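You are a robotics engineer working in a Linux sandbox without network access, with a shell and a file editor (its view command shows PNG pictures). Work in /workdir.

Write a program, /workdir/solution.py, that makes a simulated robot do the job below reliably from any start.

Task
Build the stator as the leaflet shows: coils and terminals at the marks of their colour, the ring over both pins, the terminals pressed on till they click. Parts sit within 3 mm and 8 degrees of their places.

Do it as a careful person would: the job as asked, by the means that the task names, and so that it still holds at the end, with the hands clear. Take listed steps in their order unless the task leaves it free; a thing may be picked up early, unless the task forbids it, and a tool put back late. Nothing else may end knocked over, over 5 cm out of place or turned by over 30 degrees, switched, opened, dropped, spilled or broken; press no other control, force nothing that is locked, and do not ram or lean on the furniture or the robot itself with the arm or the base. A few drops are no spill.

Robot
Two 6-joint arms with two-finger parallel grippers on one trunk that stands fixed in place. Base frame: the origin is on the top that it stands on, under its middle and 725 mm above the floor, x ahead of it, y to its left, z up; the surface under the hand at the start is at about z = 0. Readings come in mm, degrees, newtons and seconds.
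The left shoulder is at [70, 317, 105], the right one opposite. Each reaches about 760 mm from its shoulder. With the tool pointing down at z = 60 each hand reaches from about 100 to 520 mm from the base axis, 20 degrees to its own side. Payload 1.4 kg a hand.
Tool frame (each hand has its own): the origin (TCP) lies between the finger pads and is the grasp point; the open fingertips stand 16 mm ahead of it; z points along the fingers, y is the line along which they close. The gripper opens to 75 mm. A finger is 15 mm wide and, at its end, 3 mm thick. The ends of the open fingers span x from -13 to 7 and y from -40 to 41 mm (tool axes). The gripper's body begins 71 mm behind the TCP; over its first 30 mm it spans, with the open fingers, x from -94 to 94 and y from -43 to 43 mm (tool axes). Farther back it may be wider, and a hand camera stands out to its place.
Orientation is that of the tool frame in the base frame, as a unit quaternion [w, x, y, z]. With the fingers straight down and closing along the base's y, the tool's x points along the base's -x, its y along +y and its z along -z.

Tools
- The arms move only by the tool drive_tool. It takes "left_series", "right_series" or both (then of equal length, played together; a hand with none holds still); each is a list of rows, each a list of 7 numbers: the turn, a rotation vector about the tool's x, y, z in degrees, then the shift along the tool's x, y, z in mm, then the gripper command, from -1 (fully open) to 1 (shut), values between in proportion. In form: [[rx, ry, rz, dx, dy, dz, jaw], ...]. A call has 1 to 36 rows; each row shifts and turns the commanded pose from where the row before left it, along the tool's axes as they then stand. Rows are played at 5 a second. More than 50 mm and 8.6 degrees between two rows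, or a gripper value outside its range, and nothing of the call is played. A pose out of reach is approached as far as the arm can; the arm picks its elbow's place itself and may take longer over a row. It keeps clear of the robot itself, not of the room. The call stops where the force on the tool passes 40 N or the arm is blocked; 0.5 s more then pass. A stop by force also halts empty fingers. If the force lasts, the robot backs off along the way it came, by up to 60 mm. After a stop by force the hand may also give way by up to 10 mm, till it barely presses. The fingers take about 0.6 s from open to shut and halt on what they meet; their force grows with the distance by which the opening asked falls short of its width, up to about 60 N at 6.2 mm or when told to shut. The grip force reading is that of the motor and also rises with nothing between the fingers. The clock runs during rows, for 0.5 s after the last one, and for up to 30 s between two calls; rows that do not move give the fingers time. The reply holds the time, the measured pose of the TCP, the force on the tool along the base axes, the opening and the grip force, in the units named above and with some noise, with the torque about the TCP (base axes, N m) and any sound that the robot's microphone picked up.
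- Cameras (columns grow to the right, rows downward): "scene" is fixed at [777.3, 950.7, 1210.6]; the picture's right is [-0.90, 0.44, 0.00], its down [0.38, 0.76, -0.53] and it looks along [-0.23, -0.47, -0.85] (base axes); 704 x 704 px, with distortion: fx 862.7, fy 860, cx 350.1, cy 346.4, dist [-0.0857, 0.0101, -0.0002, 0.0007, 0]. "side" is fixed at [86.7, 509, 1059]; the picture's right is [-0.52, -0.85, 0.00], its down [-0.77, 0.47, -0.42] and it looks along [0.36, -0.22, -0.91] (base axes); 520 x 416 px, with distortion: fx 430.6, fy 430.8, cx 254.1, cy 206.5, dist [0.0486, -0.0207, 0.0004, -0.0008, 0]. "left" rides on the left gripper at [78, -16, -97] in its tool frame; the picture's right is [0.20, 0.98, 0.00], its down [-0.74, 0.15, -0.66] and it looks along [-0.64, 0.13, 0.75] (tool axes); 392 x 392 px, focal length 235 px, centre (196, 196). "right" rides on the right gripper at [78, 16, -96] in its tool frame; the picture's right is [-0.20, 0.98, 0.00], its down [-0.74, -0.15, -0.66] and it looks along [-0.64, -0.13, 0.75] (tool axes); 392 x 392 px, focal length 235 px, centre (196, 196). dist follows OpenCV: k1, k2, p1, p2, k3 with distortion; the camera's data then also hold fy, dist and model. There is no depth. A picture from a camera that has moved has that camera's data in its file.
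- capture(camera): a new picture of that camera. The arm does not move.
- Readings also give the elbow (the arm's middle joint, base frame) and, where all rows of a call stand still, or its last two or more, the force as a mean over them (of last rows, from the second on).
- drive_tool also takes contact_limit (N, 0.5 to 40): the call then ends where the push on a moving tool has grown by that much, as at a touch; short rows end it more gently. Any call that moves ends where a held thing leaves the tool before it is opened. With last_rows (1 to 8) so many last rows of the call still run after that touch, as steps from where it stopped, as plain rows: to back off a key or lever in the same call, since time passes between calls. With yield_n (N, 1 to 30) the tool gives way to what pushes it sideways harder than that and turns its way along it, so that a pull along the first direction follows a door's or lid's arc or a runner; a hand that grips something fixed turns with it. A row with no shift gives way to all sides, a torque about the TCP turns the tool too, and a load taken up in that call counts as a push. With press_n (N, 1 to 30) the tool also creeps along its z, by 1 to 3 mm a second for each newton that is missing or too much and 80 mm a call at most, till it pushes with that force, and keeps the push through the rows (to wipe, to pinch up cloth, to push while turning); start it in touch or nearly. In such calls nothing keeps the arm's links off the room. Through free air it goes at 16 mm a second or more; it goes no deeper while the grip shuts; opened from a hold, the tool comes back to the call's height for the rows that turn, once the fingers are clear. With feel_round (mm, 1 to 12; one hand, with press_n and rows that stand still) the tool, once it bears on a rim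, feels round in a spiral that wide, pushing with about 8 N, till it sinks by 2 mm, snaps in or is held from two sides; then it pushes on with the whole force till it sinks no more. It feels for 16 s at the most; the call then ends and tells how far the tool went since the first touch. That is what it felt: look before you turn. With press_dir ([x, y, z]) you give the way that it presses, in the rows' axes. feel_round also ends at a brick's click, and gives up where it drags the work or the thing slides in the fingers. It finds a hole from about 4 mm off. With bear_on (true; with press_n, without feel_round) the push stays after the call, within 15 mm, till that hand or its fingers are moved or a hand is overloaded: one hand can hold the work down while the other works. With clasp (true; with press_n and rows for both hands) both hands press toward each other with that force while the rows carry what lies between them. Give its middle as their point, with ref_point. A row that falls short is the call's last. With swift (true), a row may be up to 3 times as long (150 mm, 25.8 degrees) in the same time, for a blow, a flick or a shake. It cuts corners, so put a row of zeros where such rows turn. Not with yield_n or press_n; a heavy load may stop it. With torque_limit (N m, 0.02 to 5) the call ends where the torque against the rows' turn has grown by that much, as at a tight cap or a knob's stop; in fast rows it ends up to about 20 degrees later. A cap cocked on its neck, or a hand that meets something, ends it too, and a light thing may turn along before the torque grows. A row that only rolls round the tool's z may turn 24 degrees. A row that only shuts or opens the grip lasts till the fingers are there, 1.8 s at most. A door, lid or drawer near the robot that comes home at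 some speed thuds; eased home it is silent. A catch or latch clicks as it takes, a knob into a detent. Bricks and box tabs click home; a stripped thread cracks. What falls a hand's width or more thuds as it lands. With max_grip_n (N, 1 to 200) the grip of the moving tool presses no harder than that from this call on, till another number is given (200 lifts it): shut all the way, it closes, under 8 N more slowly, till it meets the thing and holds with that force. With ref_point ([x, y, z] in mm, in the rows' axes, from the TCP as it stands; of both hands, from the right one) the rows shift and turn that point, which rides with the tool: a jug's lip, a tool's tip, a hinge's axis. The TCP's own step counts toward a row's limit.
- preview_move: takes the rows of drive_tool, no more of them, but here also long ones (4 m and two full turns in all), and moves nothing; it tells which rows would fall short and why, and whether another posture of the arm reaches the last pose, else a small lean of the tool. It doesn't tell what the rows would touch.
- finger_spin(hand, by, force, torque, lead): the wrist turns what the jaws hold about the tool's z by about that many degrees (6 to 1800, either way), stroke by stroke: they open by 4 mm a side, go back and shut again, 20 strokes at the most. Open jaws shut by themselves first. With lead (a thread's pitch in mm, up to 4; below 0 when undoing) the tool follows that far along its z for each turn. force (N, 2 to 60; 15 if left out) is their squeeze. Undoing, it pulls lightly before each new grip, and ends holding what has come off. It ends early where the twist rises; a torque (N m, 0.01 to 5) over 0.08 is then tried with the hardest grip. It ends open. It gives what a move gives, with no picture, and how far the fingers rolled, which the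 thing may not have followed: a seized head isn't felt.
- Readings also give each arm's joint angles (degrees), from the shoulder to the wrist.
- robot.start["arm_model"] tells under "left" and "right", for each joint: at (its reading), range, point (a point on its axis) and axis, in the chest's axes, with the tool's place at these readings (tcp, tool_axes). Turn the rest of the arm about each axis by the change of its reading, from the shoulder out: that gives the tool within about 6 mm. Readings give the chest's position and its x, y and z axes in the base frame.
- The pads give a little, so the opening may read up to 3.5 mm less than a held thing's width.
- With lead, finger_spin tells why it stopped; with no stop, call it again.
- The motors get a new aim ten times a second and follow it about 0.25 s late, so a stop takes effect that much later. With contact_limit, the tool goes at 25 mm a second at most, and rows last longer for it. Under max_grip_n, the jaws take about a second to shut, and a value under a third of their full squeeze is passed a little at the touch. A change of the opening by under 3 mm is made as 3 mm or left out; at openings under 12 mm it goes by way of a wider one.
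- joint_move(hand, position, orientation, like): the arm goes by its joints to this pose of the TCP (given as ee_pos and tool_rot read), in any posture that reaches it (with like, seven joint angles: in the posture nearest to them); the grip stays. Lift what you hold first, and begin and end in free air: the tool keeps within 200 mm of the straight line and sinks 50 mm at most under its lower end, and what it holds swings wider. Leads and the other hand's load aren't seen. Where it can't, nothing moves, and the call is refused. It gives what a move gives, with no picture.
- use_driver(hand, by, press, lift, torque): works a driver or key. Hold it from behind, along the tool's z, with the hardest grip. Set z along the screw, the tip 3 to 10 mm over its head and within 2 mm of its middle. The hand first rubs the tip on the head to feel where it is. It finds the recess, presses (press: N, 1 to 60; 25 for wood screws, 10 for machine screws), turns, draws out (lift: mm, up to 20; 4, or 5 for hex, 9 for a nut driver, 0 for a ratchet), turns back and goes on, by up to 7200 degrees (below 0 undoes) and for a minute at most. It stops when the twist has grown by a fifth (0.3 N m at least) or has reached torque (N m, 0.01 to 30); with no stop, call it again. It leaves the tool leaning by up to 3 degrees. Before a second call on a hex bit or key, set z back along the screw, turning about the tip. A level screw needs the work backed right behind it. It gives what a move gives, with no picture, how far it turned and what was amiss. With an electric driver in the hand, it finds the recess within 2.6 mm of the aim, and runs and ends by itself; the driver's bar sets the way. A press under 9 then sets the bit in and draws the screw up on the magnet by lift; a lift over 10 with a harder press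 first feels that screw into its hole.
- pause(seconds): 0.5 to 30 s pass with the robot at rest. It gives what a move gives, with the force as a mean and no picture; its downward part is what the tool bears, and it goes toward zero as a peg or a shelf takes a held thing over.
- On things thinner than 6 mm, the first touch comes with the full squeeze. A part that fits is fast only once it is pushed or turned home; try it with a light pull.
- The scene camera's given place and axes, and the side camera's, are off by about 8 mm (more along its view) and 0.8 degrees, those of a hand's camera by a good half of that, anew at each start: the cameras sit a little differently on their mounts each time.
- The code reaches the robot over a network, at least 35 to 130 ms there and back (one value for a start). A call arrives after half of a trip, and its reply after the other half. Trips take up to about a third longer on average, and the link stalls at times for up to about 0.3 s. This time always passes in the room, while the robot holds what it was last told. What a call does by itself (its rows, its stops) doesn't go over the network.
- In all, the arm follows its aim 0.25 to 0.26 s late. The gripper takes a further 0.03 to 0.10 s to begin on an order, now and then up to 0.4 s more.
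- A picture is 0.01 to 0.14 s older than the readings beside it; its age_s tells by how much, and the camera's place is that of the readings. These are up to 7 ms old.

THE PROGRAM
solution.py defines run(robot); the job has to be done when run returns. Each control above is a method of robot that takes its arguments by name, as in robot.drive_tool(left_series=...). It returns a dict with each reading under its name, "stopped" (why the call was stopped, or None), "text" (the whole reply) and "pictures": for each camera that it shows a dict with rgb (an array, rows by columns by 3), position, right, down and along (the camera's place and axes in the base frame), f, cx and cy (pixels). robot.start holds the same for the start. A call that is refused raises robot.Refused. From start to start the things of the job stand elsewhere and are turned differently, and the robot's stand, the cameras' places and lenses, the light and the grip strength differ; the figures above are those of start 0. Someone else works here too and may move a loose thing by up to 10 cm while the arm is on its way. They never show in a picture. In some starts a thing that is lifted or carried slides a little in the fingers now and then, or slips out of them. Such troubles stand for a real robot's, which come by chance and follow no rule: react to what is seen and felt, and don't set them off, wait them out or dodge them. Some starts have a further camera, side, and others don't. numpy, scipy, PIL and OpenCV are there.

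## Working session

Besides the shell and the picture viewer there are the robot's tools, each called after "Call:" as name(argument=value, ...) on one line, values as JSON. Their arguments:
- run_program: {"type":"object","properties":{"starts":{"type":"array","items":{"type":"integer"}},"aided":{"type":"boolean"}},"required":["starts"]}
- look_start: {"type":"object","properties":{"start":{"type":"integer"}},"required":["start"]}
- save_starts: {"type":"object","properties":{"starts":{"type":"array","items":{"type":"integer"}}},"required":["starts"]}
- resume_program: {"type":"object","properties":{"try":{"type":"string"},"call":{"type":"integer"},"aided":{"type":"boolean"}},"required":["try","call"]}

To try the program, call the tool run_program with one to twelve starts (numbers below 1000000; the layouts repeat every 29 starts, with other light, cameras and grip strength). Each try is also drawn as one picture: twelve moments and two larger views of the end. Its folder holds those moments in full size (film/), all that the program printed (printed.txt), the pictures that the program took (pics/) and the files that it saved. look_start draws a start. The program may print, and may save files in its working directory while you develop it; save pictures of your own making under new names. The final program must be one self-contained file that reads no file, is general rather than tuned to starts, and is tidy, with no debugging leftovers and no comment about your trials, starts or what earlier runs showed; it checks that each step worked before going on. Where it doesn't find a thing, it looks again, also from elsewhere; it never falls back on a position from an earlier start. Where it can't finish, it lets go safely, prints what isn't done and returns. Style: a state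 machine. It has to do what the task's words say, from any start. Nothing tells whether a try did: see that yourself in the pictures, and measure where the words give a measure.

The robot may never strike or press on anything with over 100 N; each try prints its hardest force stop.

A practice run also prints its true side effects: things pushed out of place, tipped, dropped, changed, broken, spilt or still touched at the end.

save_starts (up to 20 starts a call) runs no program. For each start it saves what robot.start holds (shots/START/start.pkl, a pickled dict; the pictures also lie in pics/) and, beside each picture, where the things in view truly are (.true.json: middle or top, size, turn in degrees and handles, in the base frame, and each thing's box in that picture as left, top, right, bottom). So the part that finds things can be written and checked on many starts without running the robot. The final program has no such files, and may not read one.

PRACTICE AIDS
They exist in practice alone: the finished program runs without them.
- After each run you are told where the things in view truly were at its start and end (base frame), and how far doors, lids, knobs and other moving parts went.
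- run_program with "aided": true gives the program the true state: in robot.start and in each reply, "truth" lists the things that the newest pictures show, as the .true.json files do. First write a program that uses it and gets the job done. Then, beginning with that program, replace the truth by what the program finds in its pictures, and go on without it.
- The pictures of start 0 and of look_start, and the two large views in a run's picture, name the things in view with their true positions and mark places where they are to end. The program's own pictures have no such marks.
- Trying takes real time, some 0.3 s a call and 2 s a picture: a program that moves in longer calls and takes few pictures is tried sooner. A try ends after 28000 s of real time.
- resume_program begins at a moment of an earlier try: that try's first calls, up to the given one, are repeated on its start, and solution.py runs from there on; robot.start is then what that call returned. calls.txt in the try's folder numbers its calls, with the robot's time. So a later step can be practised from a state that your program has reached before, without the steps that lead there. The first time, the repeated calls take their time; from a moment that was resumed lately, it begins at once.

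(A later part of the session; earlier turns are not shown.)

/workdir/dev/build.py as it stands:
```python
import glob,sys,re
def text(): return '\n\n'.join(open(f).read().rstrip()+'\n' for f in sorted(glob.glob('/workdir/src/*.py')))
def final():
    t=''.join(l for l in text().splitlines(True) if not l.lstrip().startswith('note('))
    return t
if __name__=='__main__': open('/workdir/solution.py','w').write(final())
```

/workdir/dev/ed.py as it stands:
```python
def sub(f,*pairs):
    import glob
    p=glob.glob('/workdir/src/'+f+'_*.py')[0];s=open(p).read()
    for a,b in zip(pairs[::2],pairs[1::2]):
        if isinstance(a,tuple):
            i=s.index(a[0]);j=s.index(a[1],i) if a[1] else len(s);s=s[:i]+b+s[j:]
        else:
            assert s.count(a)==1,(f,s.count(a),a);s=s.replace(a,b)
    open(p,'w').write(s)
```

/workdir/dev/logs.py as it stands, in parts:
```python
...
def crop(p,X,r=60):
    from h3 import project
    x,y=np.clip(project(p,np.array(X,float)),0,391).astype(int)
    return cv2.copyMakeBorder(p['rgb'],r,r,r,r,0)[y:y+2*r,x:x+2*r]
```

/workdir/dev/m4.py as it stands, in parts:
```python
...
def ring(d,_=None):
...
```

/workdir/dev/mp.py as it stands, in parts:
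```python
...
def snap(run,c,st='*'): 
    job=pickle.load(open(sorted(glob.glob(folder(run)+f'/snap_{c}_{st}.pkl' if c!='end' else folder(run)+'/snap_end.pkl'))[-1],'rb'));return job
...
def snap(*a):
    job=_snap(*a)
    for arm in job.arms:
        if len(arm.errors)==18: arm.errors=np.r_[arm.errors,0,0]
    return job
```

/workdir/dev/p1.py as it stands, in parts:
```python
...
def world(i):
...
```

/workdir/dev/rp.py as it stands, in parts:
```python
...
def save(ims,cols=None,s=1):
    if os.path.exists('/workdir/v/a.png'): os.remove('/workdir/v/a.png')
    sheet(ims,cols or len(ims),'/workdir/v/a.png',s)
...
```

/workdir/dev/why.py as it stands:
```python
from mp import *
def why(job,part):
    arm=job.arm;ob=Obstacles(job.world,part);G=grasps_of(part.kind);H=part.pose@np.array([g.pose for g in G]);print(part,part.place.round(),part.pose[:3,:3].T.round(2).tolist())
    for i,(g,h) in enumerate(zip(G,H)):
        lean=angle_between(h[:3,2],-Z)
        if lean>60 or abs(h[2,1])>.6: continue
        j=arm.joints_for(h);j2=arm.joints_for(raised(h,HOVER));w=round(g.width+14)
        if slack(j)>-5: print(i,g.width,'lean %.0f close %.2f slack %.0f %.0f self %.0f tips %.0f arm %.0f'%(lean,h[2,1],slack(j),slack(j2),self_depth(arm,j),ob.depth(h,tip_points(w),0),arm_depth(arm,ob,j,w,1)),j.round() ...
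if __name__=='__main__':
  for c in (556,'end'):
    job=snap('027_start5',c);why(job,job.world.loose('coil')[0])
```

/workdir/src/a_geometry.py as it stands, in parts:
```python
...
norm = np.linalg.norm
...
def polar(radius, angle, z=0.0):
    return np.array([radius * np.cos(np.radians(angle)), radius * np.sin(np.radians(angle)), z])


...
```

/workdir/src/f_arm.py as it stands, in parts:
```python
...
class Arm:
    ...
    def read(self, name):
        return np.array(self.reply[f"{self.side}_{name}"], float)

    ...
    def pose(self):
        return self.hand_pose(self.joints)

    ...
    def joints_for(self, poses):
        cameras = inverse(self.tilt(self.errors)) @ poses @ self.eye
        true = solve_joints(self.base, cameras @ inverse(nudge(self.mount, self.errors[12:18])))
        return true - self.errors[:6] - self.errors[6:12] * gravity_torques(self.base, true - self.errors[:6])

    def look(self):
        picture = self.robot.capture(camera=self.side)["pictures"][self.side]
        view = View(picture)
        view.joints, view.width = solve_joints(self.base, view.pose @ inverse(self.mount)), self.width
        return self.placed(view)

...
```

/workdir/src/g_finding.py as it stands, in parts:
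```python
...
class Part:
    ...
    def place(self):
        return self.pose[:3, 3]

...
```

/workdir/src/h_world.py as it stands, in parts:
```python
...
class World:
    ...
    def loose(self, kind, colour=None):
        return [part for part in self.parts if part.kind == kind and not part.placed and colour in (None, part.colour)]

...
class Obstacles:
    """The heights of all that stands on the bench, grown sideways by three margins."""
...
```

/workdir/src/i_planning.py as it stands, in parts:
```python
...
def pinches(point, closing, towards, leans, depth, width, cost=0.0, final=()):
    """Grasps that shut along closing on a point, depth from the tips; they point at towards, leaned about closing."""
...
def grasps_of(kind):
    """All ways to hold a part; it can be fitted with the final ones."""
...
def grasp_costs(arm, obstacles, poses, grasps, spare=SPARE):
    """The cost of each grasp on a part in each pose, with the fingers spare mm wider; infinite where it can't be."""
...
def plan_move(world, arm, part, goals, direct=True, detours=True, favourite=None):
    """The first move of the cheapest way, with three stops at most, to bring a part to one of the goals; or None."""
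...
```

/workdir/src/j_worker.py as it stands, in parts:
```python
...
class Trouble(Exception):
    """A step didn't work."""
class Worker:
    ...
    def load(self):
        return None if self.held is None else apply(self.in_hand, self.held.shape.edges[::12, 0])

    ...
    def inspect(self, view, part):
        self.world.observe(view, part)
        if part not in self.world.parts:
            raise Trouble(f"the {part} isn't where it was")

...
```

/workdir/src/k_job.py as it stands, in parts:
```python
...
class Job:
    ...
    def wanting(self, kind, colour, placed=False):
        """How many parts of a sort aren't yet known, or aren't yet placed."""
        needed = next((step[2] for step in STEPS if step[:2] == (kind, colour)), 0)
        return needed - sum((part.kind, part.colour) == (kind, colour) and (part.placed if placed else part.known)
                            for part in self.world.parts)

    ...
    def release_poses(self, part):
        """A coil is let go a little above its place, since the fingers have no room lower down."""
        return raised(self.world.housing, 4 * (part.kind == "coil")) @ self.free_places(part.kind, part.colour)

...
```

```bash
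cd /workdir/dev; cat mp.py | head -20; ls ../runs/036_start142/snap_5[0-5]*; cat > q6.py <<'EOF'
from why import *
job=snap('036_start142','511_choose') if 0 else None
import glob,pickle
job=pickle.load(open(sorted(glob.glob('/workdir/runs/036_start142/snap_531_fetch*'))[0],'rb'))
part=job.world.loose('ring')[0];arm=job.arm;G=grasps_of('ring')
c=grasp_costs(arm,Obstacles(job.world,part),part.pose[None],G)[0]
for i in np.argsort(c)[:14]:
    h=part.pose@G[i].pose
    print(i,round(c[i],1),G[i].pose[2,0].round(2),arm.joints_for(h).round(),h[:3,3].round(),h[:3,0].round(2),h[:3,2].round(2))
EOF
python3 q6.py; cd ..; grep -h "take ring" runs/03[2-6]*/log.txt | grep -o "grasp [0-9]*" | awk '{print $2%14}' | sort -n | uniq -c
```

```text
from rp import *
def snap(run,c,st='*'): 
    job=pickle.load(open(sorted(glob.glob(folder(run)+f'/snap_{c}_{st}.pkl' if c!='end' else folder(run)+'/snap_end.pkl'))[-1],'rb'));return job
def hmap(job,centre,r=300,but=(),marks=(),s=2):
    ob=Obstacles(job.world,*but);H=ob.maps[0]
    im=cv2.applyColorMap(np.uint8(np.clip(np.sqrt(H/120)*255,0,255)),cv2.COLORMAP_TURBO)[...,::-1].copy()
    px=lambda p:tuple(((np.array(p[:2])-MAP_LOW)/2).astype(int).tolist())
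    cv2.circle(im,px(job.arm.base),24,(255,255,255),1)
    for m in marks: cv2.circle(im,px(m),2,(255,255,255),-1)
    x,y=px(centre);R=r//2;im=cv2.copyMakeBorder(im,R,R,R,R,0)[y:y+2*R,x:x+2*R]
    return cv2.resize(im[::-1],None,None,s,s,0)
_snap=snap
def snap(*a):
    job=_snap(*a)
    for arm in job.arms:
        if len(arm.errors)==18: arm.errors=np.r_[arm.errors,0,0]
    return job
../runs/036_start142/snap_505_choose.pkl
../runs/036_start142/snap_505_fetch.pkl
../runs/036_start142/snap_520_choose.pkl
../runs/036_start142/snap_520_fetch.pkl
../runs/036_start142/snap_526_choose.pkl
../runs/036_start142/snap_531_choose.pkl
../runs/036_start142/snap_531_fetch.pkl
../runs/036_start142/snap_546_set_down.pkl
../runs/036_start142/snap_558_choose.pkl
../runs/036_start142/snap_558_fetch.pkl
../runs/036_start142/snap_55_choose.pkl
../runs/036_start142/snap_55_fetch.pkl
133 1.4 0.47 [  17.   64.   41.   69.   29. -106.] [555. 569.  17.] [-0.    0.88  0.47] [-0.    0.47 -0.88]
122 1.7 -0.64 [24. 54. 55. 46. 33. 46.] [555. 582.  16.] [-0.2  -0.74 -0.64] [ 0.16  0.62 -0.77]
108 2.1 -0.64 [27. 51. 63. 34. 24. 29.] [558. 595.  16.] [-0.38 -0.67 -0.64] [ 0.32  0.56 -0.77]
94 2.4 -0.64 [29. 51. 63. 30. 13. 14.] [565. 606.  16.] [-0.54 -0.54 -0.64] [ 0.45  0.46 -0.77]
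80 2.8 -0.64 [32. 53. 58. 31.  2.  1.] [574. 616.  16.] [-0.66 -0.39 -0.64] [ 0.55  0.32 -0.77]
195 3.1 -0.64 [ 31.  59.  45.  57. -32. -52.] [574. 535.  16.] [-0.67  0.38 -0.64] [ 0.56 -0.32 -0.77]
209 3.2 -0.64 [ 28.  52.  59.  41. -24. -34.] [586. 528.  16.] [-0.74  0.19 -0.64] [ 0.62 -0.16 -0.77]
66 3.2 -0.64 [ 34.  60.  46.  39.  -9. -12.] [586. 623.  16.] [-0.74 -0.2  -0.64] [ 0.62  0.17 -0.77]
223 3.6 -0.64 [ 26.  50.  63.  32. -14. -18.] [599. 525.  16.] [-0.77 -0.   -0.64] [ 0.64  0.   -0.77]
237 3.9 -0.64 [23. 52. 61. 30. -3. -4.] [613. 524.  16.] [-0.74 -0.2  -0.64] [ 0.62  0.17 -0.77]
10 inf -0.64 [35. nan nan nan nan nan] [637. 617.  16.] [-0.54  0.54 -0.64] [ 0.46 -0.45 -0.77]
9 inf -0.47 [24. nan nan nan nan nan] [646. 608.  17.] [ 0.63 -0.62 -0.47] [-0.33  0.33 -0.88]
8 inf 0.47 [19. nan nan nan nan nan] [646. 607.  17.] [-0.63  0.62  0.47] [-0.33  0.33 -0.88]
0 inf 0.0 [25. nan nan nan nan nan] [642. 611.  18.] [-0.71  0.7   0.  ] [-0. -0. -1.]
      7 0
     15 1
      6 2
      4 4
     25 5
      5 7
      2 8
      2 10
      6 13
```

```bash
cd /workdir; cat > /tmp/e5.py <<'EOF'
import sys;sys.path.insert(0,'/workdir/dev')
from ed import sub
sub('i',('''        return [grasp for angle in range(-240, 91, 15)''','    around = range'),
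'''        grasps = [grasp for angle in range(-240, 91, 15) if not 30 < angle % 360 < 150
                  for grasp in pinches(polar(51, angle, 6.5), polar(1, angle), -Z, (0, -15, 15, -28, 28, -40, 40), 4,
                                       22, abs(angle + 75) / 40, (0, -15, 15) if abs(angle + 75) < 50 else ())]
        # A finger that leans far toward its heel would land on the ring.
        return [grasp for grasp in grasps if grasp.pose[2, 0] < 0.3]
''')
sub('j','''        arm, move = self.arm, None
        for attempt in range(6):
''','''        arm, kind, move = self.arm, part.kind, None
        for attempt in range(6):
''','''            self.inspect(self.look(), part)
        raise Trouble(f"the {part} can't be made out")''','''            self.inspect(self.look(), part)
            if part.kind != kind:
                break
        raise Trouble(f"the {part} can't be made out")''')
sub('k','''    def all_known(self):
''','''    def wanted(self):
        """The loose parts for which there is still a place; any other is a false or stale sighting."""
        return [part for part in self.world.parts if not part.placed and self.wanting(part.kind, part.colour, True) > 0]

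    def all_known(self):
''',
'''        placed = sum(part.placed for part in world.parts)
        if placed > self.most_placed:
            self.most_placed, self.effort, self.searches = placed, 0, 0
''','''        placed = [part for part in world.parts if part.placed]
        world.parts = placed + self.wanted()
        if len(placed) > self.most_placed:
            self.most_placed, self.effort, self.searches = len(placed), 0, 0
''',
'''[part for part in self.world.parts if part.sure and not part.placed and part is not stuck]''','''[part for part in self.wanted() if part.sure and part is not stuck]''')
EOF
python3 /tmp/e5.py; python3 dev/autowrap.py; cd dev; cat > q7.py <<'EOF'
from why import *
import glob,pickle,re
for d in sorted(glob.glob('/workdir/runs/03[2-6]*')):
    try: T=open(d+'/log.txt').read()
    except OSError: continue
    for m in re.finditer(r'\[(\d+) [^\n]*take ring [^\n]*grasp (\d+) (\S+) (\S+)',T):
        f=glob.glob(f'{d}/snap_{m[1]}_fetch.pkl')
        if f and int(m[2])%14 in (7,8,11,12):
            job=pickle.load(open(f[0],'rb'));part=job.world.loose('ring')[0]
            mv=plan_move(job.world,job.arm,part,job.release_poses(part))
            print(d[-12:],m[1],part.place.round(),'was',m[2],m[3],m[4],'now',mv and (mv.grasp.pose[2,0].round(2),mv.goal,round(mv.cost,1)))
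EOF
python3 q7.py
```

```text
/032_start55 897 [604. 575.  -0.] was 133 None 6.43 now (np.float64(-0.64), None, np.float64(7.9))
/033_start19 427 [340. 222.  -0.] was 148 None 6.48 now (np.float64(-0.64), None, np.float64(7.4))
036_start142 531 [606. 576.  -0.] was 133 None 6.59 now (np.float64(-0.64), None, np.float64(8.0))
```

```bash
cd /workdir; python3 dev/build.py && python3 dev/lint.py; cp solution.py dev/final_037.py; awk 'length>120' solution.py
```

```text
no docstring: ['__init__', '__init__', '__init__', '__init__', '__init__', '__init__']
```

Call:
run_program(starts=[171,164,145,146,147,148,150,153,158,166])

```text
start 171: the program ran to its end; ended at 1074 s after 828 calls; force stops 0; side effects: none; picture: runs/037_start171/film.png
truly, at the start (base frame, mm): red coil middle [496.0, 402.0, 31.0], turned -133.0 degrees; red coil middle [321.0, 60.0, 27.0], turned 151.0 degrees; yellow coil middle [448.0, 351.0, 31.0], turned -133.0 degrees; yellow coil middle [196.0, 131.0, 31.0], turned -135.0 degrees; blue coil middle [459.0, 436.0, 31.0], turned -133.0 degrees; blue coil middle [281.0, -30.0, 26.0], turned 174.0 degrees; red coil middle [146.0, 82.0, 31.0], turned -135.0 degrees; red coil middle [381.0, 422.0, 26.0], turned 42.0 degrees; yellow coil middle [182.0, 46.0, 31.0], turned -135.0 degrees; yellow coil middle [586.0, 301.0, 26.0], turned 50.0 degrees; blue coil middle [231.0, 96.0, 31.0], turned -135.0 degrees; blue coil middle [584.0, 213.0, 26.0], turned 173.0 degrees; connection ring middle [586.0, 575.0, 13.0], turned 76.0 degrees; red terminal middle [107.0, 184.0, 8.0], turned -113.0 degrees; yellow terminal middle [80.0, -1.0, 8.0], turned -66.0 degrees; blue terminal middle [200.0, -134.0, 8.0], turned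 -2.0 degrees
truly, at the end (base frame, mm): red coil middle [405.0, 236.0, 46.0], turned 44.0 degrees; red coil middle [354.0, 147.0, 46.0], turned -105.0 degrees; yellow coil middle [405.0, 161.0, 46.0], turned -44.0 degrees; yellow coil middle [330.0, 235.0, 46.0], turned 135.0 degrees; blue coil middle [419.0, 184.0, 46.0], turned -14.0 degrees; blue coil middle [317.0, 185.0, 46.0], turned -164.0 degrees; red coil middle [331.0, 161.0, 46.0], turned -135.0 degrees; red coil middle [381.0, 248.0, 46.0], turned 75.0 degrees; yellow coil middle [381.0, 147.0, 46.0], turned -74.0 degrees; yellow coil middle [354.0, 249.0, 46.0], turned 105.0 degrees; blue coil middle [317.0, 212.0, 46.0], turned 165.0 degrees; blue coil middle [418.0, 211.0, 46.0], turned 16.0 degrees; connection ring middle [373.0, 203.0, 84.0], turned -135.0 degrees; red terminal middle [364.0, 249.0, 99.0], turned 57.0 degrees; yellow terminal middle [332.0, 234.0, 99.0], turned 95.0 degrees; blue terminal middle [317.0, 203.0, 99.0], turned -132.0 degrees
Trouble in set_down: the red terminal has slipped out
The stator is built.

start 164: the program ran to its end; ended at 878 s after 706 calls; force stops 0; side effects: none; picture: runs/037_start164/film.png
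truly, at the start (base frame, mm): red coil middle [285.0, -58.0, 31.0], turned -90.0 degrees; red coil middle [352.0, -478.0, 31.0], turned -94.0 degrees; yellow coil middle [285.0, -128.0, 31.0], turned -90.0 degrees; yellow coil middle [135.0, -469.0, 26.0], turned 54.0 degrees; blue coil middle [235.0, -58.0, 31.0], turned -90.0 degrees; blue coil middle [348.0, -548.0, 31.0], turned -94.0 degrees; red coil middle [178.0, -605.0, 26.0], turned 79.0 degrees; red coil middle [158.0, -206.0, 26.0], turned -109.0 degrees; yellow coil middle [298.0, -545.0, 31.0], turned -94.0 degrees; yellow coil middle [335.0, -58.0, 31.0], turned -90.0 degrees; blue coil middle [302.0, -475.0, 31.0], turned -94.0 degrees; blue coil middle [359.0, -175.0, 26.0], turned 3.0 degrees; connection ring middle [345.0, 119.0, 13.0], turned 153.0 degrees; red terminal middle [190.0, -690.0, 8.0], turned 125.0 degrees; yellow terminal middle [248.0, -720.0, 8.0], turned -90.0 degrees; blue terminal middle [281.0, -619.0, 8.0], turned -75.0 degrees
truly, at the end (base frame, mm): red coil middle [320.0, -352.0, 46.0], turned -89.0 degrees; red coil middle [347.0, -345.0, 46.0], turned -60.0 degrees; yellow coil middle [366.0, -326.0, 46.0], turned -30.0 degrees; yellow coil middle [372.0, -300.0, 46.0], turned 0.0 degrees; blue coil middle [294.0, -345.0, 46.0], turned -120.0 degrees; blue coil middle [366.0, -273.0, 46.0], turned 30.0 degrees; red coil middle [294.0, -254.0, 46.0], turned 120.0 degrees; red coil middle [319.0, -247.0, 46.0], turned 89.0 degrees; yellow coil middle [274.0, -273.0, 46.0], turned 150.0 degrees; yellow coil middle [267.0, -300.0, 46.0], turned 179.0 degrees; blue coil middle [275.0, -327.0, 46.0], turned -151.0 degrees; blue coil middle [346.0, -255.0, 46.0],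 turned 60.0 degrees; connection ring middle [320.0, -293.0, 84.0], turned -90.0 degrees; red terminal middle [281.0, -267.0, 99.0], turned -58.0 degrees; yellow terminal middle [269.0, -300.0, 99.0], turned -58.0 degrees; blue terminal middle [281.0, -333.0, 99.0], turned -114.0 degrees
Trouble in pick_up: the red coil has slipped out
The stator is built.

start 145: the program ran to its end; ended at 1102 s after 834 calls; force stops 0; side effects: none; picture: runs/037_start145/film.png
truly, at the start (base frame, mm): red coil middle [561.0, 357.0, 31.0], turned -138.0 degrees; red coil middle [329.0, 60.0, 26.0], turned 68.0 degrees; yellow coil middle [508.0, 310.0, 31.0], turned -138.0 degrees; yellow coil middle [236.0, 152.0, 26.0], turned -135.0 degrees; blue coil middle [527.0, 394.0, 31.0], turned -138.0 degrees; blue coil middle [235.0, -16.0, 26.0], turned -165.0 degrees; red coil middle [103.0, 109.0, 31.0], turned -136.0 degrees; red coil middle [356.0, 447.0, 26.0], turned 112.0 degrees; yellow coil middle [137.0, 73.0, 31.0], turned -136.0 degrees; yellow coil middle [594.0, 319.0, 31.0], turned -138.0 degrees; blue coil middle [188.0, 121.0, 31.0], turned -136.0 degrees; blue coil middle [542.0, 273.0, 31.0], turned -138.0 degrees; connection ring middle [679.0, 470.0, 13.0], turned -90.0 degrees; red terminal middle [186.0, -57.0, 8.0], turned -178.0 degrees; yellow terminal middle [108.0, -88.0, 8.0], turned -98.0 degrees; blue terminal middle [341.0, -110.0, 8.0], turned -56.0 degrees
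truly, at the end (base frame, mm): red coil middle [354.0, 147.0, 46.0], turned -105.0 degrees; red coil middle [405.0, 235.0, 46.0], turned 45.0 degrees; yellow coil middle [382.0, 147.0, 46.0], turned -75.0 degrees; yellow coil middle [331.0, 235.0, 46.0], turned 135.0 degrees; blue coil middle [418.0, 212.0, 46.0], turned 15.0 degrees; blue coil middle [317.0, 185.0, 46.0], turned -165.0 degrees; red coil middle [331.0, 161.0, 46.0], turned -133.0 degrees; red coil middle [381.0, 248.0, 46.0], turned 75.0 degrees; yellow coil middle [405.0, 161.0, 46.0], turned -45.0 degrees; yellow coil middle [354.0, 249.0, 46.0], turned 105.0 degrees; blue coil middle [317.0, 211.0, 46.0], turned 164.0 degrees; blue coil middle [419.0, 184.0, 46.0], turned -15.0 degrees; connection ring middle [372.0, 203.0, 84.0], turned -135.0 degrees; red terminal middle [363.0, 248.0, 99.0], turned -109.0 degrees; yellow terminal middle [331.0, 233.0, 99.0], turned -117.0 degrees; blue terminal middle [317.0, 202.0, 99.0], turned 62.0 degrees
Trouble in set_down: the blue coil has slipped out
The stator is built.

start 146: the program ran to its end; ended at 1259 s after 955 calls; force stops 0; side effects: none; picture: runs/037_start146/film.png
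truly, at the start (base frame, mm): red coil middle [606.0, 327.0, 31.0], turned -143.0 degrees; red coil middle [326.0, 46.0, 26.0], turned 81.0 degrees; yellow coil middle [425.0, 374.0, 18.0], turned -101.0 degrees; yellow coil middle [162.0, 134.0, 31.0], turned -137.0 degrees; blue coil middle [576.0, 366.0, 31.0], turned -143.0 degrees; blue coil middle [305.0, -61.0, 26.0], turned 76.0 degrees; red coil middle [111.0, 86.0, 31.0], turned -137.0 degrees; red coil middle [280.0, 380.0, 26.0], turned -35.0 degrees; yellow coil middle [146.0, 50.0, 31.0], turned -137.0 degrees; yellow coil middle [636.0, 287.0, 31.0], turned -143.0 degrees; blue coil middle [197.0, 98.0, 31.0], turned -137.0 degrees; blue coil middle [581.0, 244.0, 31.0], turned -143.0 degrees; connection ring middle [725.0, 479.0, 13.0], turned 76.0 degrees; red terminal middle [27.0, 127.0, 8.0], turned 119.0 degrees; yellow terminal middle [147.0, -48.0, 8.0], turned 169.0 degrees; blue terminal middle [283.0, -161.0, 8.0], turned 118.0 degrees
truly, at the end (base frame, mm): red coil middle [405.0, 236.0, 46.0], turned 45.0 degrees; red coil middle [381.0, 249.0, 46.0], turned 76.0 degrees; yellow coil middle [381.0, 147.0, 46.0], turned -74.0 degrees; yellow coil middle [405.0, 161.0, 46.0], turned -45.0 degrees; blue coil middle [419.0, 212.0, 46.0], turned 15.0 degrees; blue coil middle [418.0, 185.0, 46.0], turned -15.0 degrees; red coil middle [354.0, 147.0, 46.0], turned -106.0 degrees; red coil middle [331.0, 160.0, 46.0], turned -135.0 degrees; yellow coil middle [331.0, 235.0, 46.0], turned 136.0 degrees; yellow coil middle [354.0, 249.0, 46.0], turned 105.0 degrees; blue coil middle [317.0, 211.0, 46.0], turned 165.0 degrees; blue coil middle [317.0, 184.0, 46.0], turned -165.0 degrees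; connection ring middle [372.0, 202.0, 84.0], turned -135.0 degrees; red terminal middle [363.0, 248.0, 99.0], turned -61.0 degrees; yellow terminal middle [331.0, 233.0, 99.0], turned -111.0 degrees; blue terminal middle [317.0, 202.0, 99.0], turned -146.0 degrees
Trouble in pick_up: the yellow coil has slipped out
The stator is built.

start 147: the program ran to its end; ended at 1081 s after 840 calls; force stops 0; side effects: none; picture: runs/037_start147/film.png
truly, at the start (base frame, mm): red coil middle [477.0, 426.0, 31.0], turned -124.0 degrees; red coil middle [269.0, 7.0, 31.0], turned -128.0 degrees; yellow coil middle [438.0, 368.0, 31.0], turned -124.0 degrees; yellow coil middle [138.0, 213.0, 26.0], turned -52.0 degrees; blue coil middle [435.0, 454.0, 31.0], turned -124.0 degrees; blue coil middle [226.0, -48.0, 31.0], turned -128.0 degrees; red coil middle [91.0, 3.0, 27.0], turned -54.0 degrees; red coil middle [396.0, 396.0, 31.0], turned -124.0 degrees; yellow coil middle [187.0, -17.0, 31.0], turned -128.0 degrees; yellow coil middle [623.0, 294.0, 26.0], turned 142.0 degrees; blue coil middle [230.0, 38.0, 31.0], turned -128.0 degrees; blue coil middle [518.0, 283.0, 26.0], turned 137.0 degrees; connection ring middle [703.0, 471.0, 13.0], turned 88.0 degrees; red terminal middle [105.0, 107.0, 8.0], turned -105.0 degrees; yellow terminal middle [130.0, -134.0, 8.0], turned -165.0 degrees; blue terminal middle [240.0, -178.0, 8.0], turned 98.0 degrees
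truly, at the end (base frame, mm): red coil middle [381.0, 249.0, 46.0], turned 74.0 degrees; red coil middle [354.0, 147.0, 46.0], turned -105.0 degrees; yellow coil middle [381.0, 147.0, 46.0], turned -75.0 degrees; yellow coil middle [331.0, 235.0, 46.0], turned 135.0 degrees; blue coil middle [419.0, 184.0, 46.0], turned -15.0 degrees; blue coil middle [317.0, 212.0, 46.0], turned 165.0 degrees; red coil middle [405.0, 235.0, 46.0], turned 44.0 degrees; red coil middle [330.0, 161.0, 46.0], turned -135.0 degrees; yellow coil middle [405.0, 161.0, 46.0], turned -45.0 degrees; yellow coil middle [354.0, 249.0, 46.0], turned 105.0 degrees; blue coil middle [317.0, 184.0, 46.0], turned -165.0 degrees; blue coil middle [419.0, 212.0, 46.0], turned 15.0 degrees; connection ring middle [372.0, 203.0, 84.0], turned -135.0 degrees; red terminal middle [363.0, 249.0, 99.0], turned -118.0 degrees; yellow terminal middle [331.0, 234.0, 99.0], turned -103.0 degrees; blue terminal middle [316.0, 202.0, 99.0], turned -141.0 degrees
The stator is built.

start 148: the program ran to its end; ended at 1074 s after 839 calls; force stops 0; side effects: none; picture: runs/037_start148/film.png
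truly, at the start (base frame, mm): red coil middle [281.0, -66.0, 31.0], turned -88.0 degrees; red coil middle [386.0, -473.0, 31.0], turned -76.0 degrees; yellow coil middle [283.0, -136.0, 31.0], turned -88.0 degrees; yellow coil middle [290.0, -498.0, 31.0], turned -76.0 degrees; blue coil middle [231.0, -67.0, 31.0], turned -88.0 degrees; blue coil middle [404.0, -541.0, 31.0], turned -76.0 degrees; red coil middle [151.0, -456.0, 26.0], turned -168.0 degrees; red coil middle [233.0, -137.0, 31.0], turned -88.0 degrees; yellow coil middle [355.0, -554.0, 31.0], turned -76.0 degrees; yellow coil middle [427.0, -44.0, 26.0], turned 89.0 degrees; blue coil middle [338.0, -486.0, 31.0], turned -76.0 degrees; blue coil middle [426.0, -151.0, 26.0], turned 1.0 degrees; connection ring middle [363.0, 209.0, 13.0], turned -81.0 degrees; red terminal middle [63.0, -544.0, 8.0], turned -1.0 degrees; yellow terminal middle [339.0, -717.0, 8.0], turned 30.0 degrees; blue terminal middle [403.0, -659.0, 8.0], turned 11.0 degrees
truly, at the end (base frame, mm): red coil middle [294.0, -254.0, 46.0], turned 120.0 degrees; red coil middle [320.0, -248.0, 46.0], turned 89.0 degrees; yellow coil middle [268.0, -300.0, 46.0], turned 180.0 degrees; yellow coil middle [373.0, -300.0, 46.0], turned -1.0 degrees; blue coil middle [366.0, -274.0, 46.0], turned 30.0 degrees; blue coil middle [294.0, -345.0, 46.0], turned -121.0 degrees; red coil middle [320.0, -352.0, 46.0], turned -90.0 degrees; red coil middle [347.0, -346.0, 46.0], turned -60.0 degrees; yellow coil middle [366.0, -326.0, 46.0], turned -30.0 degrees; yellow coil middle [275.0, -274.0, 46.0], turned 150.0 degrees; blue coil middle [275.0, -326.0, 46.0], turned -150.0 degrees; blue coil middle [346.0, -255.0, 46.0], turned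 60.0 degrees; connection ring middle [320.0, -293.0, 84.0], turned -90.0 degrees; red terminal middle [281.0, -267.0, 99.0], turned 165.0 degrees; yellow terminal middle [269.0, -300.0, 99.0], turned -60.0 degrees; blue terminal middle [281.0, -333.0, 99.0], turned -82.0 degrees
Trouble in pick_up: the red coil has slipped out
Trouble in pick_up: the blue coil has slipped out
The stator is built.

start 150: the program ran to its end; ended at 1243 s after 944 calls; force stops 0; side effects: none; picture: runs/037_start150/film.png
truly, at the start (base frame, mm): red coil middle [174.0, -64.0, 31.0], turned -45.0 degrees; red coil middle [555.0, -298.0, 26.0], turned 37.0 degrees; yellow coil middle [224.0, -113.0, 31.0], turned -45.0 degrees; yellow coil middle [404.0, -396.0, 31.0], turned -46.0 degrees; blue coil middle [139.0, -99.0, 31.0], turned -45.0 degrees; blue coil middle [612.0, -349.0, 26.0], turned 116.0 degrees; red coil middle [453.0, -446.0, 31.0], turned -46.0 degrees; red coil middle [112.0, -193.0, 26.0], turned 123.0 degrees; yellow coil middle [489.0, -411.0, 31.0], turned -46.0 degrees; yellow coil middle [378.0, -31.0, 26.0], turned -13.0 degrees; blue coil middle [440.0, -361.0, 31.0], turned -46.0 degrees; blue coil middle [259.0, -77.0, 31.0], turned -45.0 degrees; connection ring middle [93.0, 113.0, 13.0], turned 38.0 degrees; red terminal middle [521.0, -579.0, 8.0], turned -28.0 degrees; yellow terminal middle [616.0, -532.0, 8.0], turned 177.0 degrees; blue terminal middle [800.0, -377.0, 8.0], turned 87.0 degrees
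truly, at the end (base frame, mm): red coil middle [419.0, -212.0, 46.0], turned -15.0 degrees; red coil middle [330.0, -161.0, 46.0], turned 136.0 degrees; yellow coil middle [405.0, -160.0, 46.0], turned 45.0 degrees; yellow coil middle [330.0, -235.0, 46.0], turned -134.0 degrees; blue coil middle [354.0, -147.0, 46.0], turned 105.0 degrees; blue coil middle [381.0, -148.0, 46.0], turned 76.0 degrees; red coil middle [405.0, -235.0, 46.0], turned -45.0 degrees; red coil middle [317.0, -184.0, 46.0], turned 165.0 degrees; yellow coil middle [419.0, -184.0, 46.0], turned 15.0 degrees; yellow coil middle [317.0, -211.0, 46.0], turned -165.0 degrees; blue coil middle [381.0, -249.0, 46.0], turned -75.0 degrees; blue coil middle [354.0, -249.0, 46.0], turned -105.0 degrees; connection ring middle [363.0, -193.0, 84.0], turned -45.0 degrees; red terminal middle [317.0, -202.0, 99.0], turned 159.0 degrees; yellow terminal middle [331.0, -234.0, 99.0], turned 148.0 degrees; blue terminal middle [363.0, -249.0, 99.0], turned 59.0 degrees
The stator is built.

start 153: the program ran to its end; ended at 1114 s after 865 calls; force stops 0; side effects: none; picture: runs/037_start153/film.png
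truly, at the start (base frame, mm): red coil middle [484.0, 466.0, 31.0], turned -125.0 degrees; red coil middle [410.0, 37.0, 26.0], turned 100.0 degrees; yellow coil middle [444.0, 409.0, 31.0], turned -125.0 degrees; yellow coil middle [131.0, 149.0, 31.0], turned -137.0 degrees; blue coil middle [443.0, 495.0, 31.0], turned -125.0 degrees; blue coil middle [331.0, -46.0, 26.0], turned -22.0 degrees; red coil middle [31.0, 118.0, 26.0], turned 51.0 degrees; red coil middle [403.0, 438.0, 31.0], turned -125.0 degrees; yellow coil middle [114.0, 64.0, 31.0], turned -137.0 degrees; yellow coil middle [610.0, 382.0, 26.0], turned -46.0 degrees; blue coil middle [165.0, 112.0, 31.0], turned -137.0 degrees; blue coil middle [537.0, 380.0, 27.0], turned 129.0 degrees; connection ring middle [672.0, 568.0, 13.0], turned -34.0 degrees; red terminal middle [-33.0, 116.0, 8.0], turned 45.0 degrees; yellow terminal middle [67.0, -102.0, 8.0], turned -7.0 degrees; blue terminal middle [240.0, -26.0, 8.0], turned 157.0 degrees
truly, at the end (base frame, mm): red coil middle [354.0, 147.0, 46.0], turned -105.0 degrees; red coil middle [405.0, 235.0, 46.0], turned 45.0 degrees; yellow coil middle [382.0, 147.0, 46.0], turned -75.0 degrees; yellow coil middle [405.0, 161.0, 46.0], turned -45.0 degrees; blue coil middle [317.0, 184.0, 46.0], turned -166.0 degrees; blue coil middle [418.0, 184.0, 46.0], turned -15.0 degrees; red coil middle [381.0, 249.0, 46.0], turned 74.0 degrees; red coil middle [330.0, 161.0, 46.0], turned -135.0 degrees; yellow coil middle [331.0, 235.0, 46.0], turned 135.0 degrees; yellow coil middle [354.0, 249.0, 46.0], turned 104.0 degrees; blue coil middle [317.0, 212.0, 46.0], turned 165.0 degrees; blue coil middle [419.0, 211.0, 46.0], turned 15.0 degrees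; connection ring middle [372.0, 202.0, 84.0], turned -135.0 degrees; red terminal middle [363.0, 248.0, 99.0], turned -135.0 degrees; yellow terminal middle [331.0, 233.0, 99.0], turned 33.0 degrees; blue terminal middle [317.0, 202.0, 99.0], turned -107.0 degrees
Trouble in insert_coil: the yellow coil has slipped out
Trouble in set_down: the ring has slipped out
Trouble in pick_up: something is under the fingers
Trouble in fetch: the arm was stopped on its way
The stator is built.

start 158: the program ran to its end; ended at 1064 s after 828 calls; force stops 0; side effects: none; picture: runs/037_start158/film.png
truly, at the start (base frame, mm): red coil middle [197.0, -32.0, 31.0], turned -45.0 degrees; red coil middle [487.0, -260.0, 27.0], turned -26.0 degrees; yellow coil middle [247.0, -82.0, 31.0], turned -45.0 degrees; yellow coil middle [334.0, -360.0, 26.0], turned -133.0 degrees; blue coil middle [101.0, -125.0, 18.0], turned 33.0 degrees; blue coil middle [584.0, -282.0, 26.0], turned -7.0 degrees; red coil middle [235.0, -437.0, 26.0], turned 74.0 degrees; red coil middle [158.0, -263.0, 26.0], turned 61.0 degrees; yellow coil middle [518.0, -398.0, 31.0], turned -45.0 degrees; yellow coil middle [233.0, 3.0, 31.0], turned -45.0 degrees; blue coil middle [432.0, -307.0, 27.0], turned 138.0 degrees; blue coil middle [282.0, -47.0, 31.0], turned -45.0 degrees; connection ring middle [105.0, 125.0, 13.0], turned -20.0 degrees; red terminal middle [427.0, -578.0, 8.0], turned -161.0 degrees; yellow terminal middle [616.0, -463.0, 8.0], turned -21.0 degrees; blue terminal middle [578.0, -487.0, 8.0], turned -101.0 degrees
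truly, at the end (base frame, mm): red coil middle [419.0, -212.0, 46.0], turned -15.0 degrees; red coil middle [405.0, -235.0, 46.0], turned -45.0 degrees; yellow coil middle [331.0, -236.0, 46.0], turned -135.0 degrees; yellow coil middle [405.0, -161.0, 46.0], turned 45.0 degrees; blue coil middle [354.0, -147.0, 46.0], turned 105.0 degrees; blue coil middle [382.0, -249.0, 46.0], turned -75.0 degrees; red coil middle [317.0, -184.0, 46.0], turned 165.0 degrees; red coil middle [330.0, -161.0, 46.0], turned 134.0 degrees; yellow coil middle [419.0, -184.0, 46.0], turned 15.0 degrees; yellow coil middle [317.0, -212.0, 46.0], turned -165.0 degrees; blue coil middle [381.0, -147.0, 46.0], turned 75.0 degrees; blue coil middle [354.0, -249.0, 46.0], turned -105.0 degrees; connection ring middle [363.0, -193.0, 84.0], turned -45.0 degrees; red terminal middle [317.0, -202.0, 99.0], turned 150.0 degrees; yellow terminal middle [332.0, -234.0, 99.0], turned -117.0 degrees; blue terminal middle [364.0, -248.0, 99.0], turned -72.0 degrees
The stator is built.

start 166: the program ran to its end; ended at 1119 s after 834 calls; force stops 0; side effects: none; picture: runs/037_start166/film.png
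truly, at the start (base frame, mm): red coil middle [487.0, 424.0, 31.0], turned -136.0 degrees; red coil middle [241.0, 79.0, 31.0], turned -137.0 degrees; yellow coil middle [437.0, 376.0, 31.0], turned -136.0 degrees; yellow coil middle [139.0, 249.0, 26.0], turned 21.0 degrees; blue coil middle [452.0, 460.0, 31.0], turned -136.0 degrees; blue coil middle [259.0, -9.0, 26.0], turned -33.0 degrees; red coil middle [121.0, 104.0, 31.0], turned -137.0 degrees; red coil middle [359.0, 358.0, 26.0], turned -6.0 degrees; yellow coil middle [156.0, 68.0, 31.0], turned -137.0 degrees; yellow coil middle [604.0, 238.0, 26.0], turned -72.0 degrees; blue coil middle [207.0, 116.0, 31.0], turned -137.0 degrees; blue coil middle [506.0, 144.0, 26.0], turned 115.0 degrees; connection ring middle [712.0, 462.0, 13.0], turned 71.0 degrees; red terminal middle [2.0, 101.0, 14.0], turned -160.0 degrees; yellow terminal middle [151.0, -22.0, 8.0], turned 120.0 degrees; blue terminal middle [285.0, -58.0, 8.0], turned 5.0 degrees
truly, at the end (base frame, mm): red coil middle [381.0, 249.0, 46.0], turned 74.0 degrees; red coil middle [405.0, 235.0, 46.0], turned 45.0 degrees; yellow coil middle [405.0, 160.0, 46.0], turned -45.0 degrees; yellow coil middle [354.0, 248.0, 46.0], turned 104.0 degrees; blue coil middle [317.0, 184.0, 46.0], turned -165.0 degrees; blue coil middle [418.0, 184.0, 46.0], turned -15.0 degrees; red coil middle [354.0, 147.0, 46.0], turned -103.0 degrees; red coil middle [330.0, 161.0, 46.0], turned -134.0 degrees; yellow coil middle [331.0, 235.0, 46.0], turned 135.0 degrees; yellow coil middle [381.0, 147.0, 46.0], turned -75.0 degrees; blue coil middle [317.0, 211.0, 46.0], turned 164.0 degrees; blue coil middle [419.0, 212.0, 46.0], turned 14.0 degrees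; connection ring middle [372.0, 202.0, 84.0], turned -135.0 degrees; red terminal middle [363.0, 248.0, 99.0], turned -101.0 degrees; yellow terminal middle [331.0, 233.0, 99.0], turned -145.0 degrees; blue terminal middle [317.0, 202.0, 99.0], turned 39.0 degrees
The stator is built.
```

```bash
cd /workdir; ls runs/037_start153/pics | head -4; ls runs/037_start153/pics | wc -l; cat runs/037_start153/printed.txt | head; python3 - <<'EOF'
import glob,json,numpy as np
from PIL import Image,ImageDraw
H={171:(368,198),164:(320,-300),145:(368,198),146:(368,198),147:(368,198),148:(320,-300),150:(368,-198),153:(368,198),158:(368,-198),166:(368,198)}
tiles=[]
for s in (146,158,164,145,148,153):
    fs=sorted(glob.glob(f'runs/037_start{s}/pics/*.png'));c=[]
    for f in fs:
        try: j=json.load(open(f[:-4]+'.json'))
        except OSError: continue
        d=np.array(j['position'])-[*H[s],71];r=np.linalg.norm(d)
        if 120<r<240 and 0.68<d[2]/r<0.92: c.append(f)
    print(s,[x.split('/')[-1][:4] for x in c][-14:])
EOF
```

```text
000_left.json
000_left.png
000_right.json
000_right.png
318
Trouble in insert_coil: the yellow coil has slipped out
Trouble in set_down: the ring has slipped out
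Trouble in pick_up: something is under the fingers
Trouble in fetch: the arm was stopped on its way
The stator is built.
146 ['591_', '637_', '645_', '652_', '656_', '735_', '739_', '745_', '813_', '816_', '823_', '835_', '989_', '992_']
158 ['471_', '477_', '485_', '554_', '561_', '570_', '574_', '593_', '596_', '603_', '766_', '770_', '779_', '876_']
164 ['470_', '479_', '485_', '489_', '492_', '510_', '514_', '523_', '567_', '570_', '579_', '652_', '751_', '754_']
145 ['645_', '648_', '657_', '726_', '729_', '737_', '805_', '808_', '818_', '862_', '865_', '875_', '879_', '883_']
148 ['628_', '632_', '640_', '714_', '717_', '726_', '800_', '812_', '856_', '859_', '868_', '880_', '884_', '887_']
153 ['535_', '664_', '667_', '673_', '743_', '746_', '754_', '813_', '825_', '895_', '898_', '908_', '912_', '915_']
```

```bash
cd /workdir; python3 - <<'EOF'
import glob,json,numpy as np
from PIL import Image,ImageDraw
H={171:(368,198),164:(320,-300),145:(368,198),146:(368,198),147:(368,198),148:(320,-300),150:(368,-198),153:(368,198),158:(368,-198),166:(368,198)}
out=Image.new('RGB',(1500,1000))
for k,s in enumerate((146,158,164,145,148,153)):
    fs=sorted(glob.glob(f'runs/037_start{s}/pics/*.png'),key=lambda f:int(f.split('/')[-1].split('_')[0]));D=[]
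    for f in fs:
        j=json.load(open(f[:-4]+'.json'));d=np.array(j['position'])-[*H[s],71];D.append((f,d,j))
    ok=lambda d:110<np.linalg.norm(d)<260 and 0.6<d[2]/np.linalg.norm(d)<0.95
    pairs=[(a,b) for a,b in zip(D[25:],D[26:]) if ok(a[1]) and ok(b[1]) and a[1][:2]@b[1][:2]<-0.5*np.linalg.norm(a[1][:2])*np.linalg.norm(b[1][:2])]
    print(s,[p[0][0].split('/')[-1][:4] for p in pairs])
    f,d,j=pairs[-2][1]
    R=np.array([j['right'],j['down'],j['along']]);p=R@-d;u,v=196+235*p[:2]/p[2];r=235*80/p[2]
    im=Image.open(f).crop((int(u-r),int(v-r),int(u+r),int(v+r))).resize((500,500),Image.LANCZOS);ImageDraw.Draw(im).text((5,5),str(s))
    out.paste(im,(500*(k%3),500*(k//3)))
out.save('dev/v/a.png')
EOF
```

```text
146 ['652_', '656_', '1004']
158 ['570_', '876_']
164 ['357_', '489_', '751_']
145 ['590_', '594_', '879_']
148 ['378_', '580_', '884_']
153 ['510_', '530_', '535_', '912_']Traceback (most recent call last):
  File "<stdin>", line 16, in <module>
    fp = builtins.open(filename, "w+b")
FileNotFoundError: [Errno 2] No such file or directory: 'dev/v/a.png'
```

View /workdir/dev/v/a.png

```text
The path /workdir/dev/v/a.png does not exist. Please provide a valid path.
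```

```bash
cd /workdir; mkdir -p v; cat > dev/tops.py <<'EOF'
"""tops.py RUN start:x:y ... : the coil check picture of each start"""
import glob,json,sys,numpy as np
from PIL import Image,ImageDraw
out=Image.new('RGB',(1500,1000))
for k,arg in enumerate(sys.argv[2:]):
    s,x,y,which=map(int,arg.split(':'))
    fs=sorted(glob.glob(f'/workdir/runs/{sys.argv[1]}_start{s}/pics/*.png'),key=lambda f:int(f.split('/')[-1].split('_')[0]));D=[]
    for f in fs:
        j=json.load(open(f[:-4]+'.json'));d=np.array(j['position'])-[x,y,71];D.append((f,d,j))
    ok=lambda d:110<np.linalg.norm(d)<260 and 0.6<d[2]/np.linalg.norm(d)<0.95
    pairs=[(a,b) for a,b in zip(D[25:],D[26:]) if ok(a[1]) and ok(b[1]) and a[1][:2]@b[1][:2]<-0.5*np.linalg.norm(a[1][:2])*np.linalg.norm(b[1][:2])]
    f,d,j=pairs[which][0]
    R=np.array([j['right'],j['down'],j['along']]);p=R@-d;u,v=196+235*p[:2]/p[2];r=235*90/p[2]
    im=Image.open(f).crop((int(u-r),int(v-r),int(u+r),int(v+r))).resize((500,500),Image.LANCZOS);ImageDraw.Draw(im).text((5,5),str(s))
    out.paste(im,(500*(k%3),500*(k//3)))
out.save('/workdir/v/a.png')
EOF
python3 dev/tops.py 037 146:368:198:-2 158:368:-198:-2 164:320:-300:-2 145:368:198:-2 148:320:-300:-2 153:368:198:-2
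```

```text
(no output)
```

View /workdir/v/a.png

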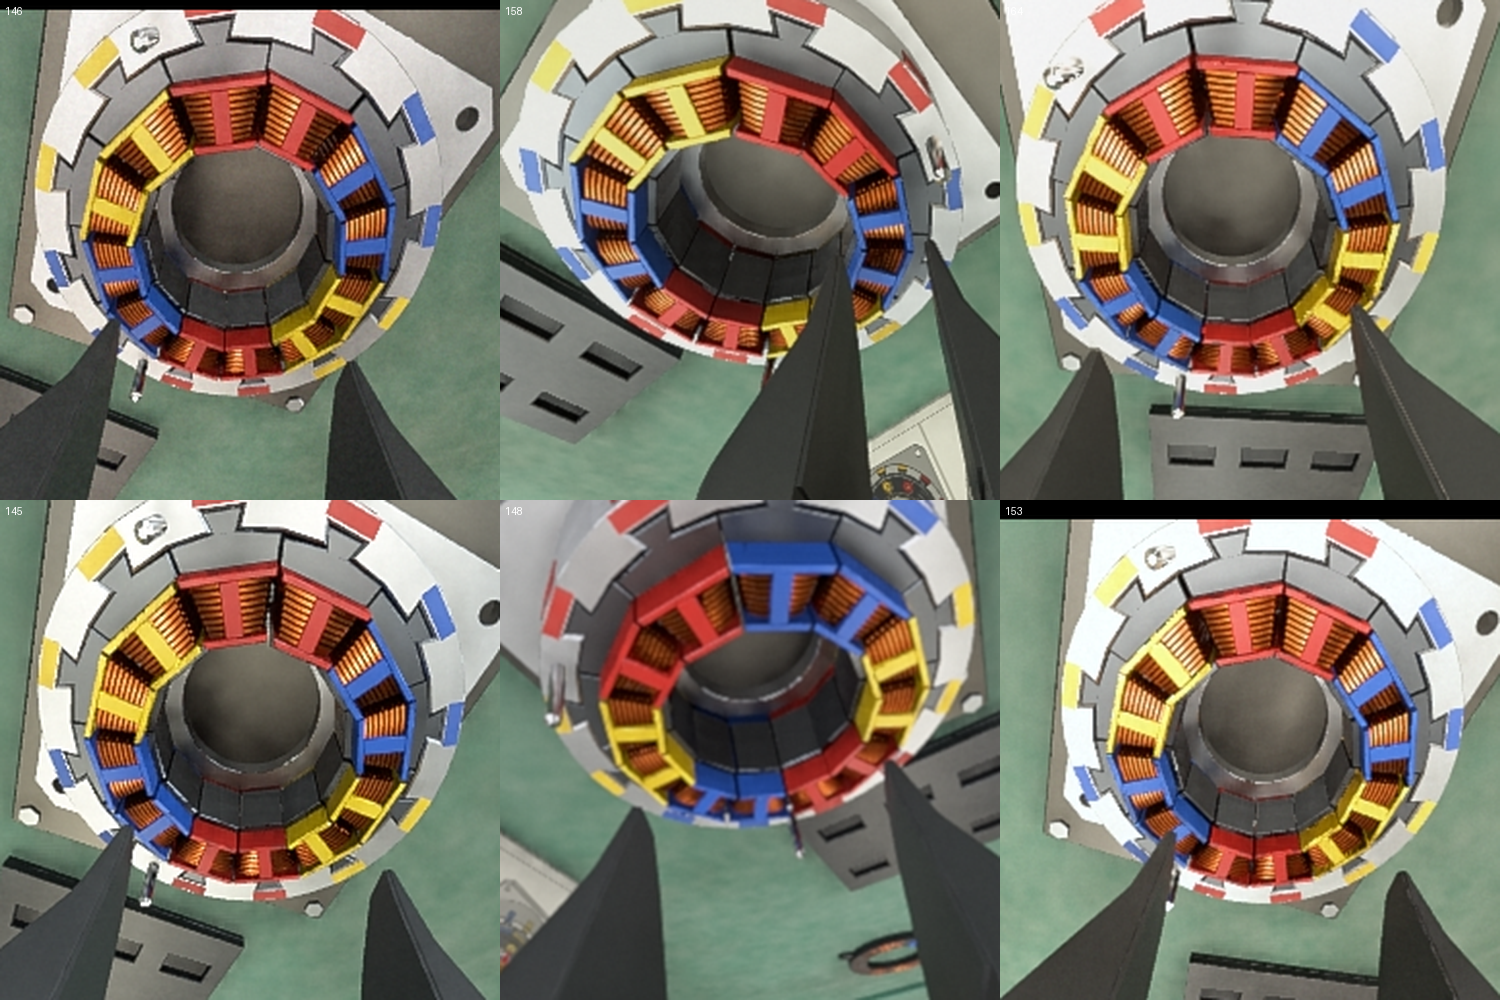

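```bash
cd /workdir; python3 - <<'EOF'
import glob,json,numpy as np
from PIL import Image,ImageDraw
fs=sorted(glob.glob('runs/037_start153/pics/*.png'),key=lambda f:int(f.split('/')[-1].split('_')[0]))
fs=[f for f in fs if 536<int(f.split('/')[-1].split('_')[0])<700]
print(len(fs))
out=Image.new('RGB',(7*220,5*220))
for k,f in enumerate(fs[:35]):
    im=Image.open(f).resize((220,220),Image.LANCZOS);ImageDraw.Draw(im).text((5,5),f.split('/')[-1][:3],fill=(255,0,255));out.paste(im,(220*(k%7),220*(k//7)))
out.save('v/a.png')
EOF
awk '$1>536 && $1<670' runs/037_start153/calls.txt | awk '{printf "%s:%d%s ", $1,$2,substr($4,1,1)}'
```

```text
26
537:682d 538:683d 539:685d 540:685p 541:687d 542:687c 543:689j 544:690p 545:692d 546:692c 547:692c 548:693j 549:693p 550:696d 551:696c 552:697p 553:698d 554:699c 555:700p 556:704d 557:704c 558:706p 559:708d 560:708p 561:710d 562:710p 563:712d 564:713j 565:713p 566:717d 567:717c 568:718p 569:723d 570:723c 571:723p 572:725d 573:725c 574:725p 575:728d 576:728p 577:729d 578:730d 579:731d 580:733d 581:733p 582:735d 583:735c 584:737j 585:737p 586:745d 587:745p 588:747d 589:747c 590:748p 591:750d 592:750p 593:752d 594:753d 595:753p 596:755d 597:757d 598:757c 599:759j 600:759p 601:762d 602:762c 603:764p 604:766d 605:769d 606:771d 607:771p 608:773d 609:774d 610:774d 611:776d 612:776p 613:778d 614:778c 615:780j 616:780p 617:784d 618:784c 619:786p 620:788d 621:788c 622:790p 623:792d 624:793d 625:793p 626:795d 627:795c 628:797j 629:799p 630:805d 631:805c 632:808p 633:810d 634:810p 635:812d 636:813d 637:813d 638:815d 639:815p 640:817d 641:817c 642:818j 643:819p 644:826d 645:826c 646:826p 647:828d 648:830d 649:831d 650:831p 651:833d 652:835d 653:835c 654:837j 655:837p 656:839d 657:840c 658:841p 659:843d 660:843p 661:845d 662:846d 663:847d 664:847p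 665:849d 666:849c 667:850j 668:851p 669:855d 
```

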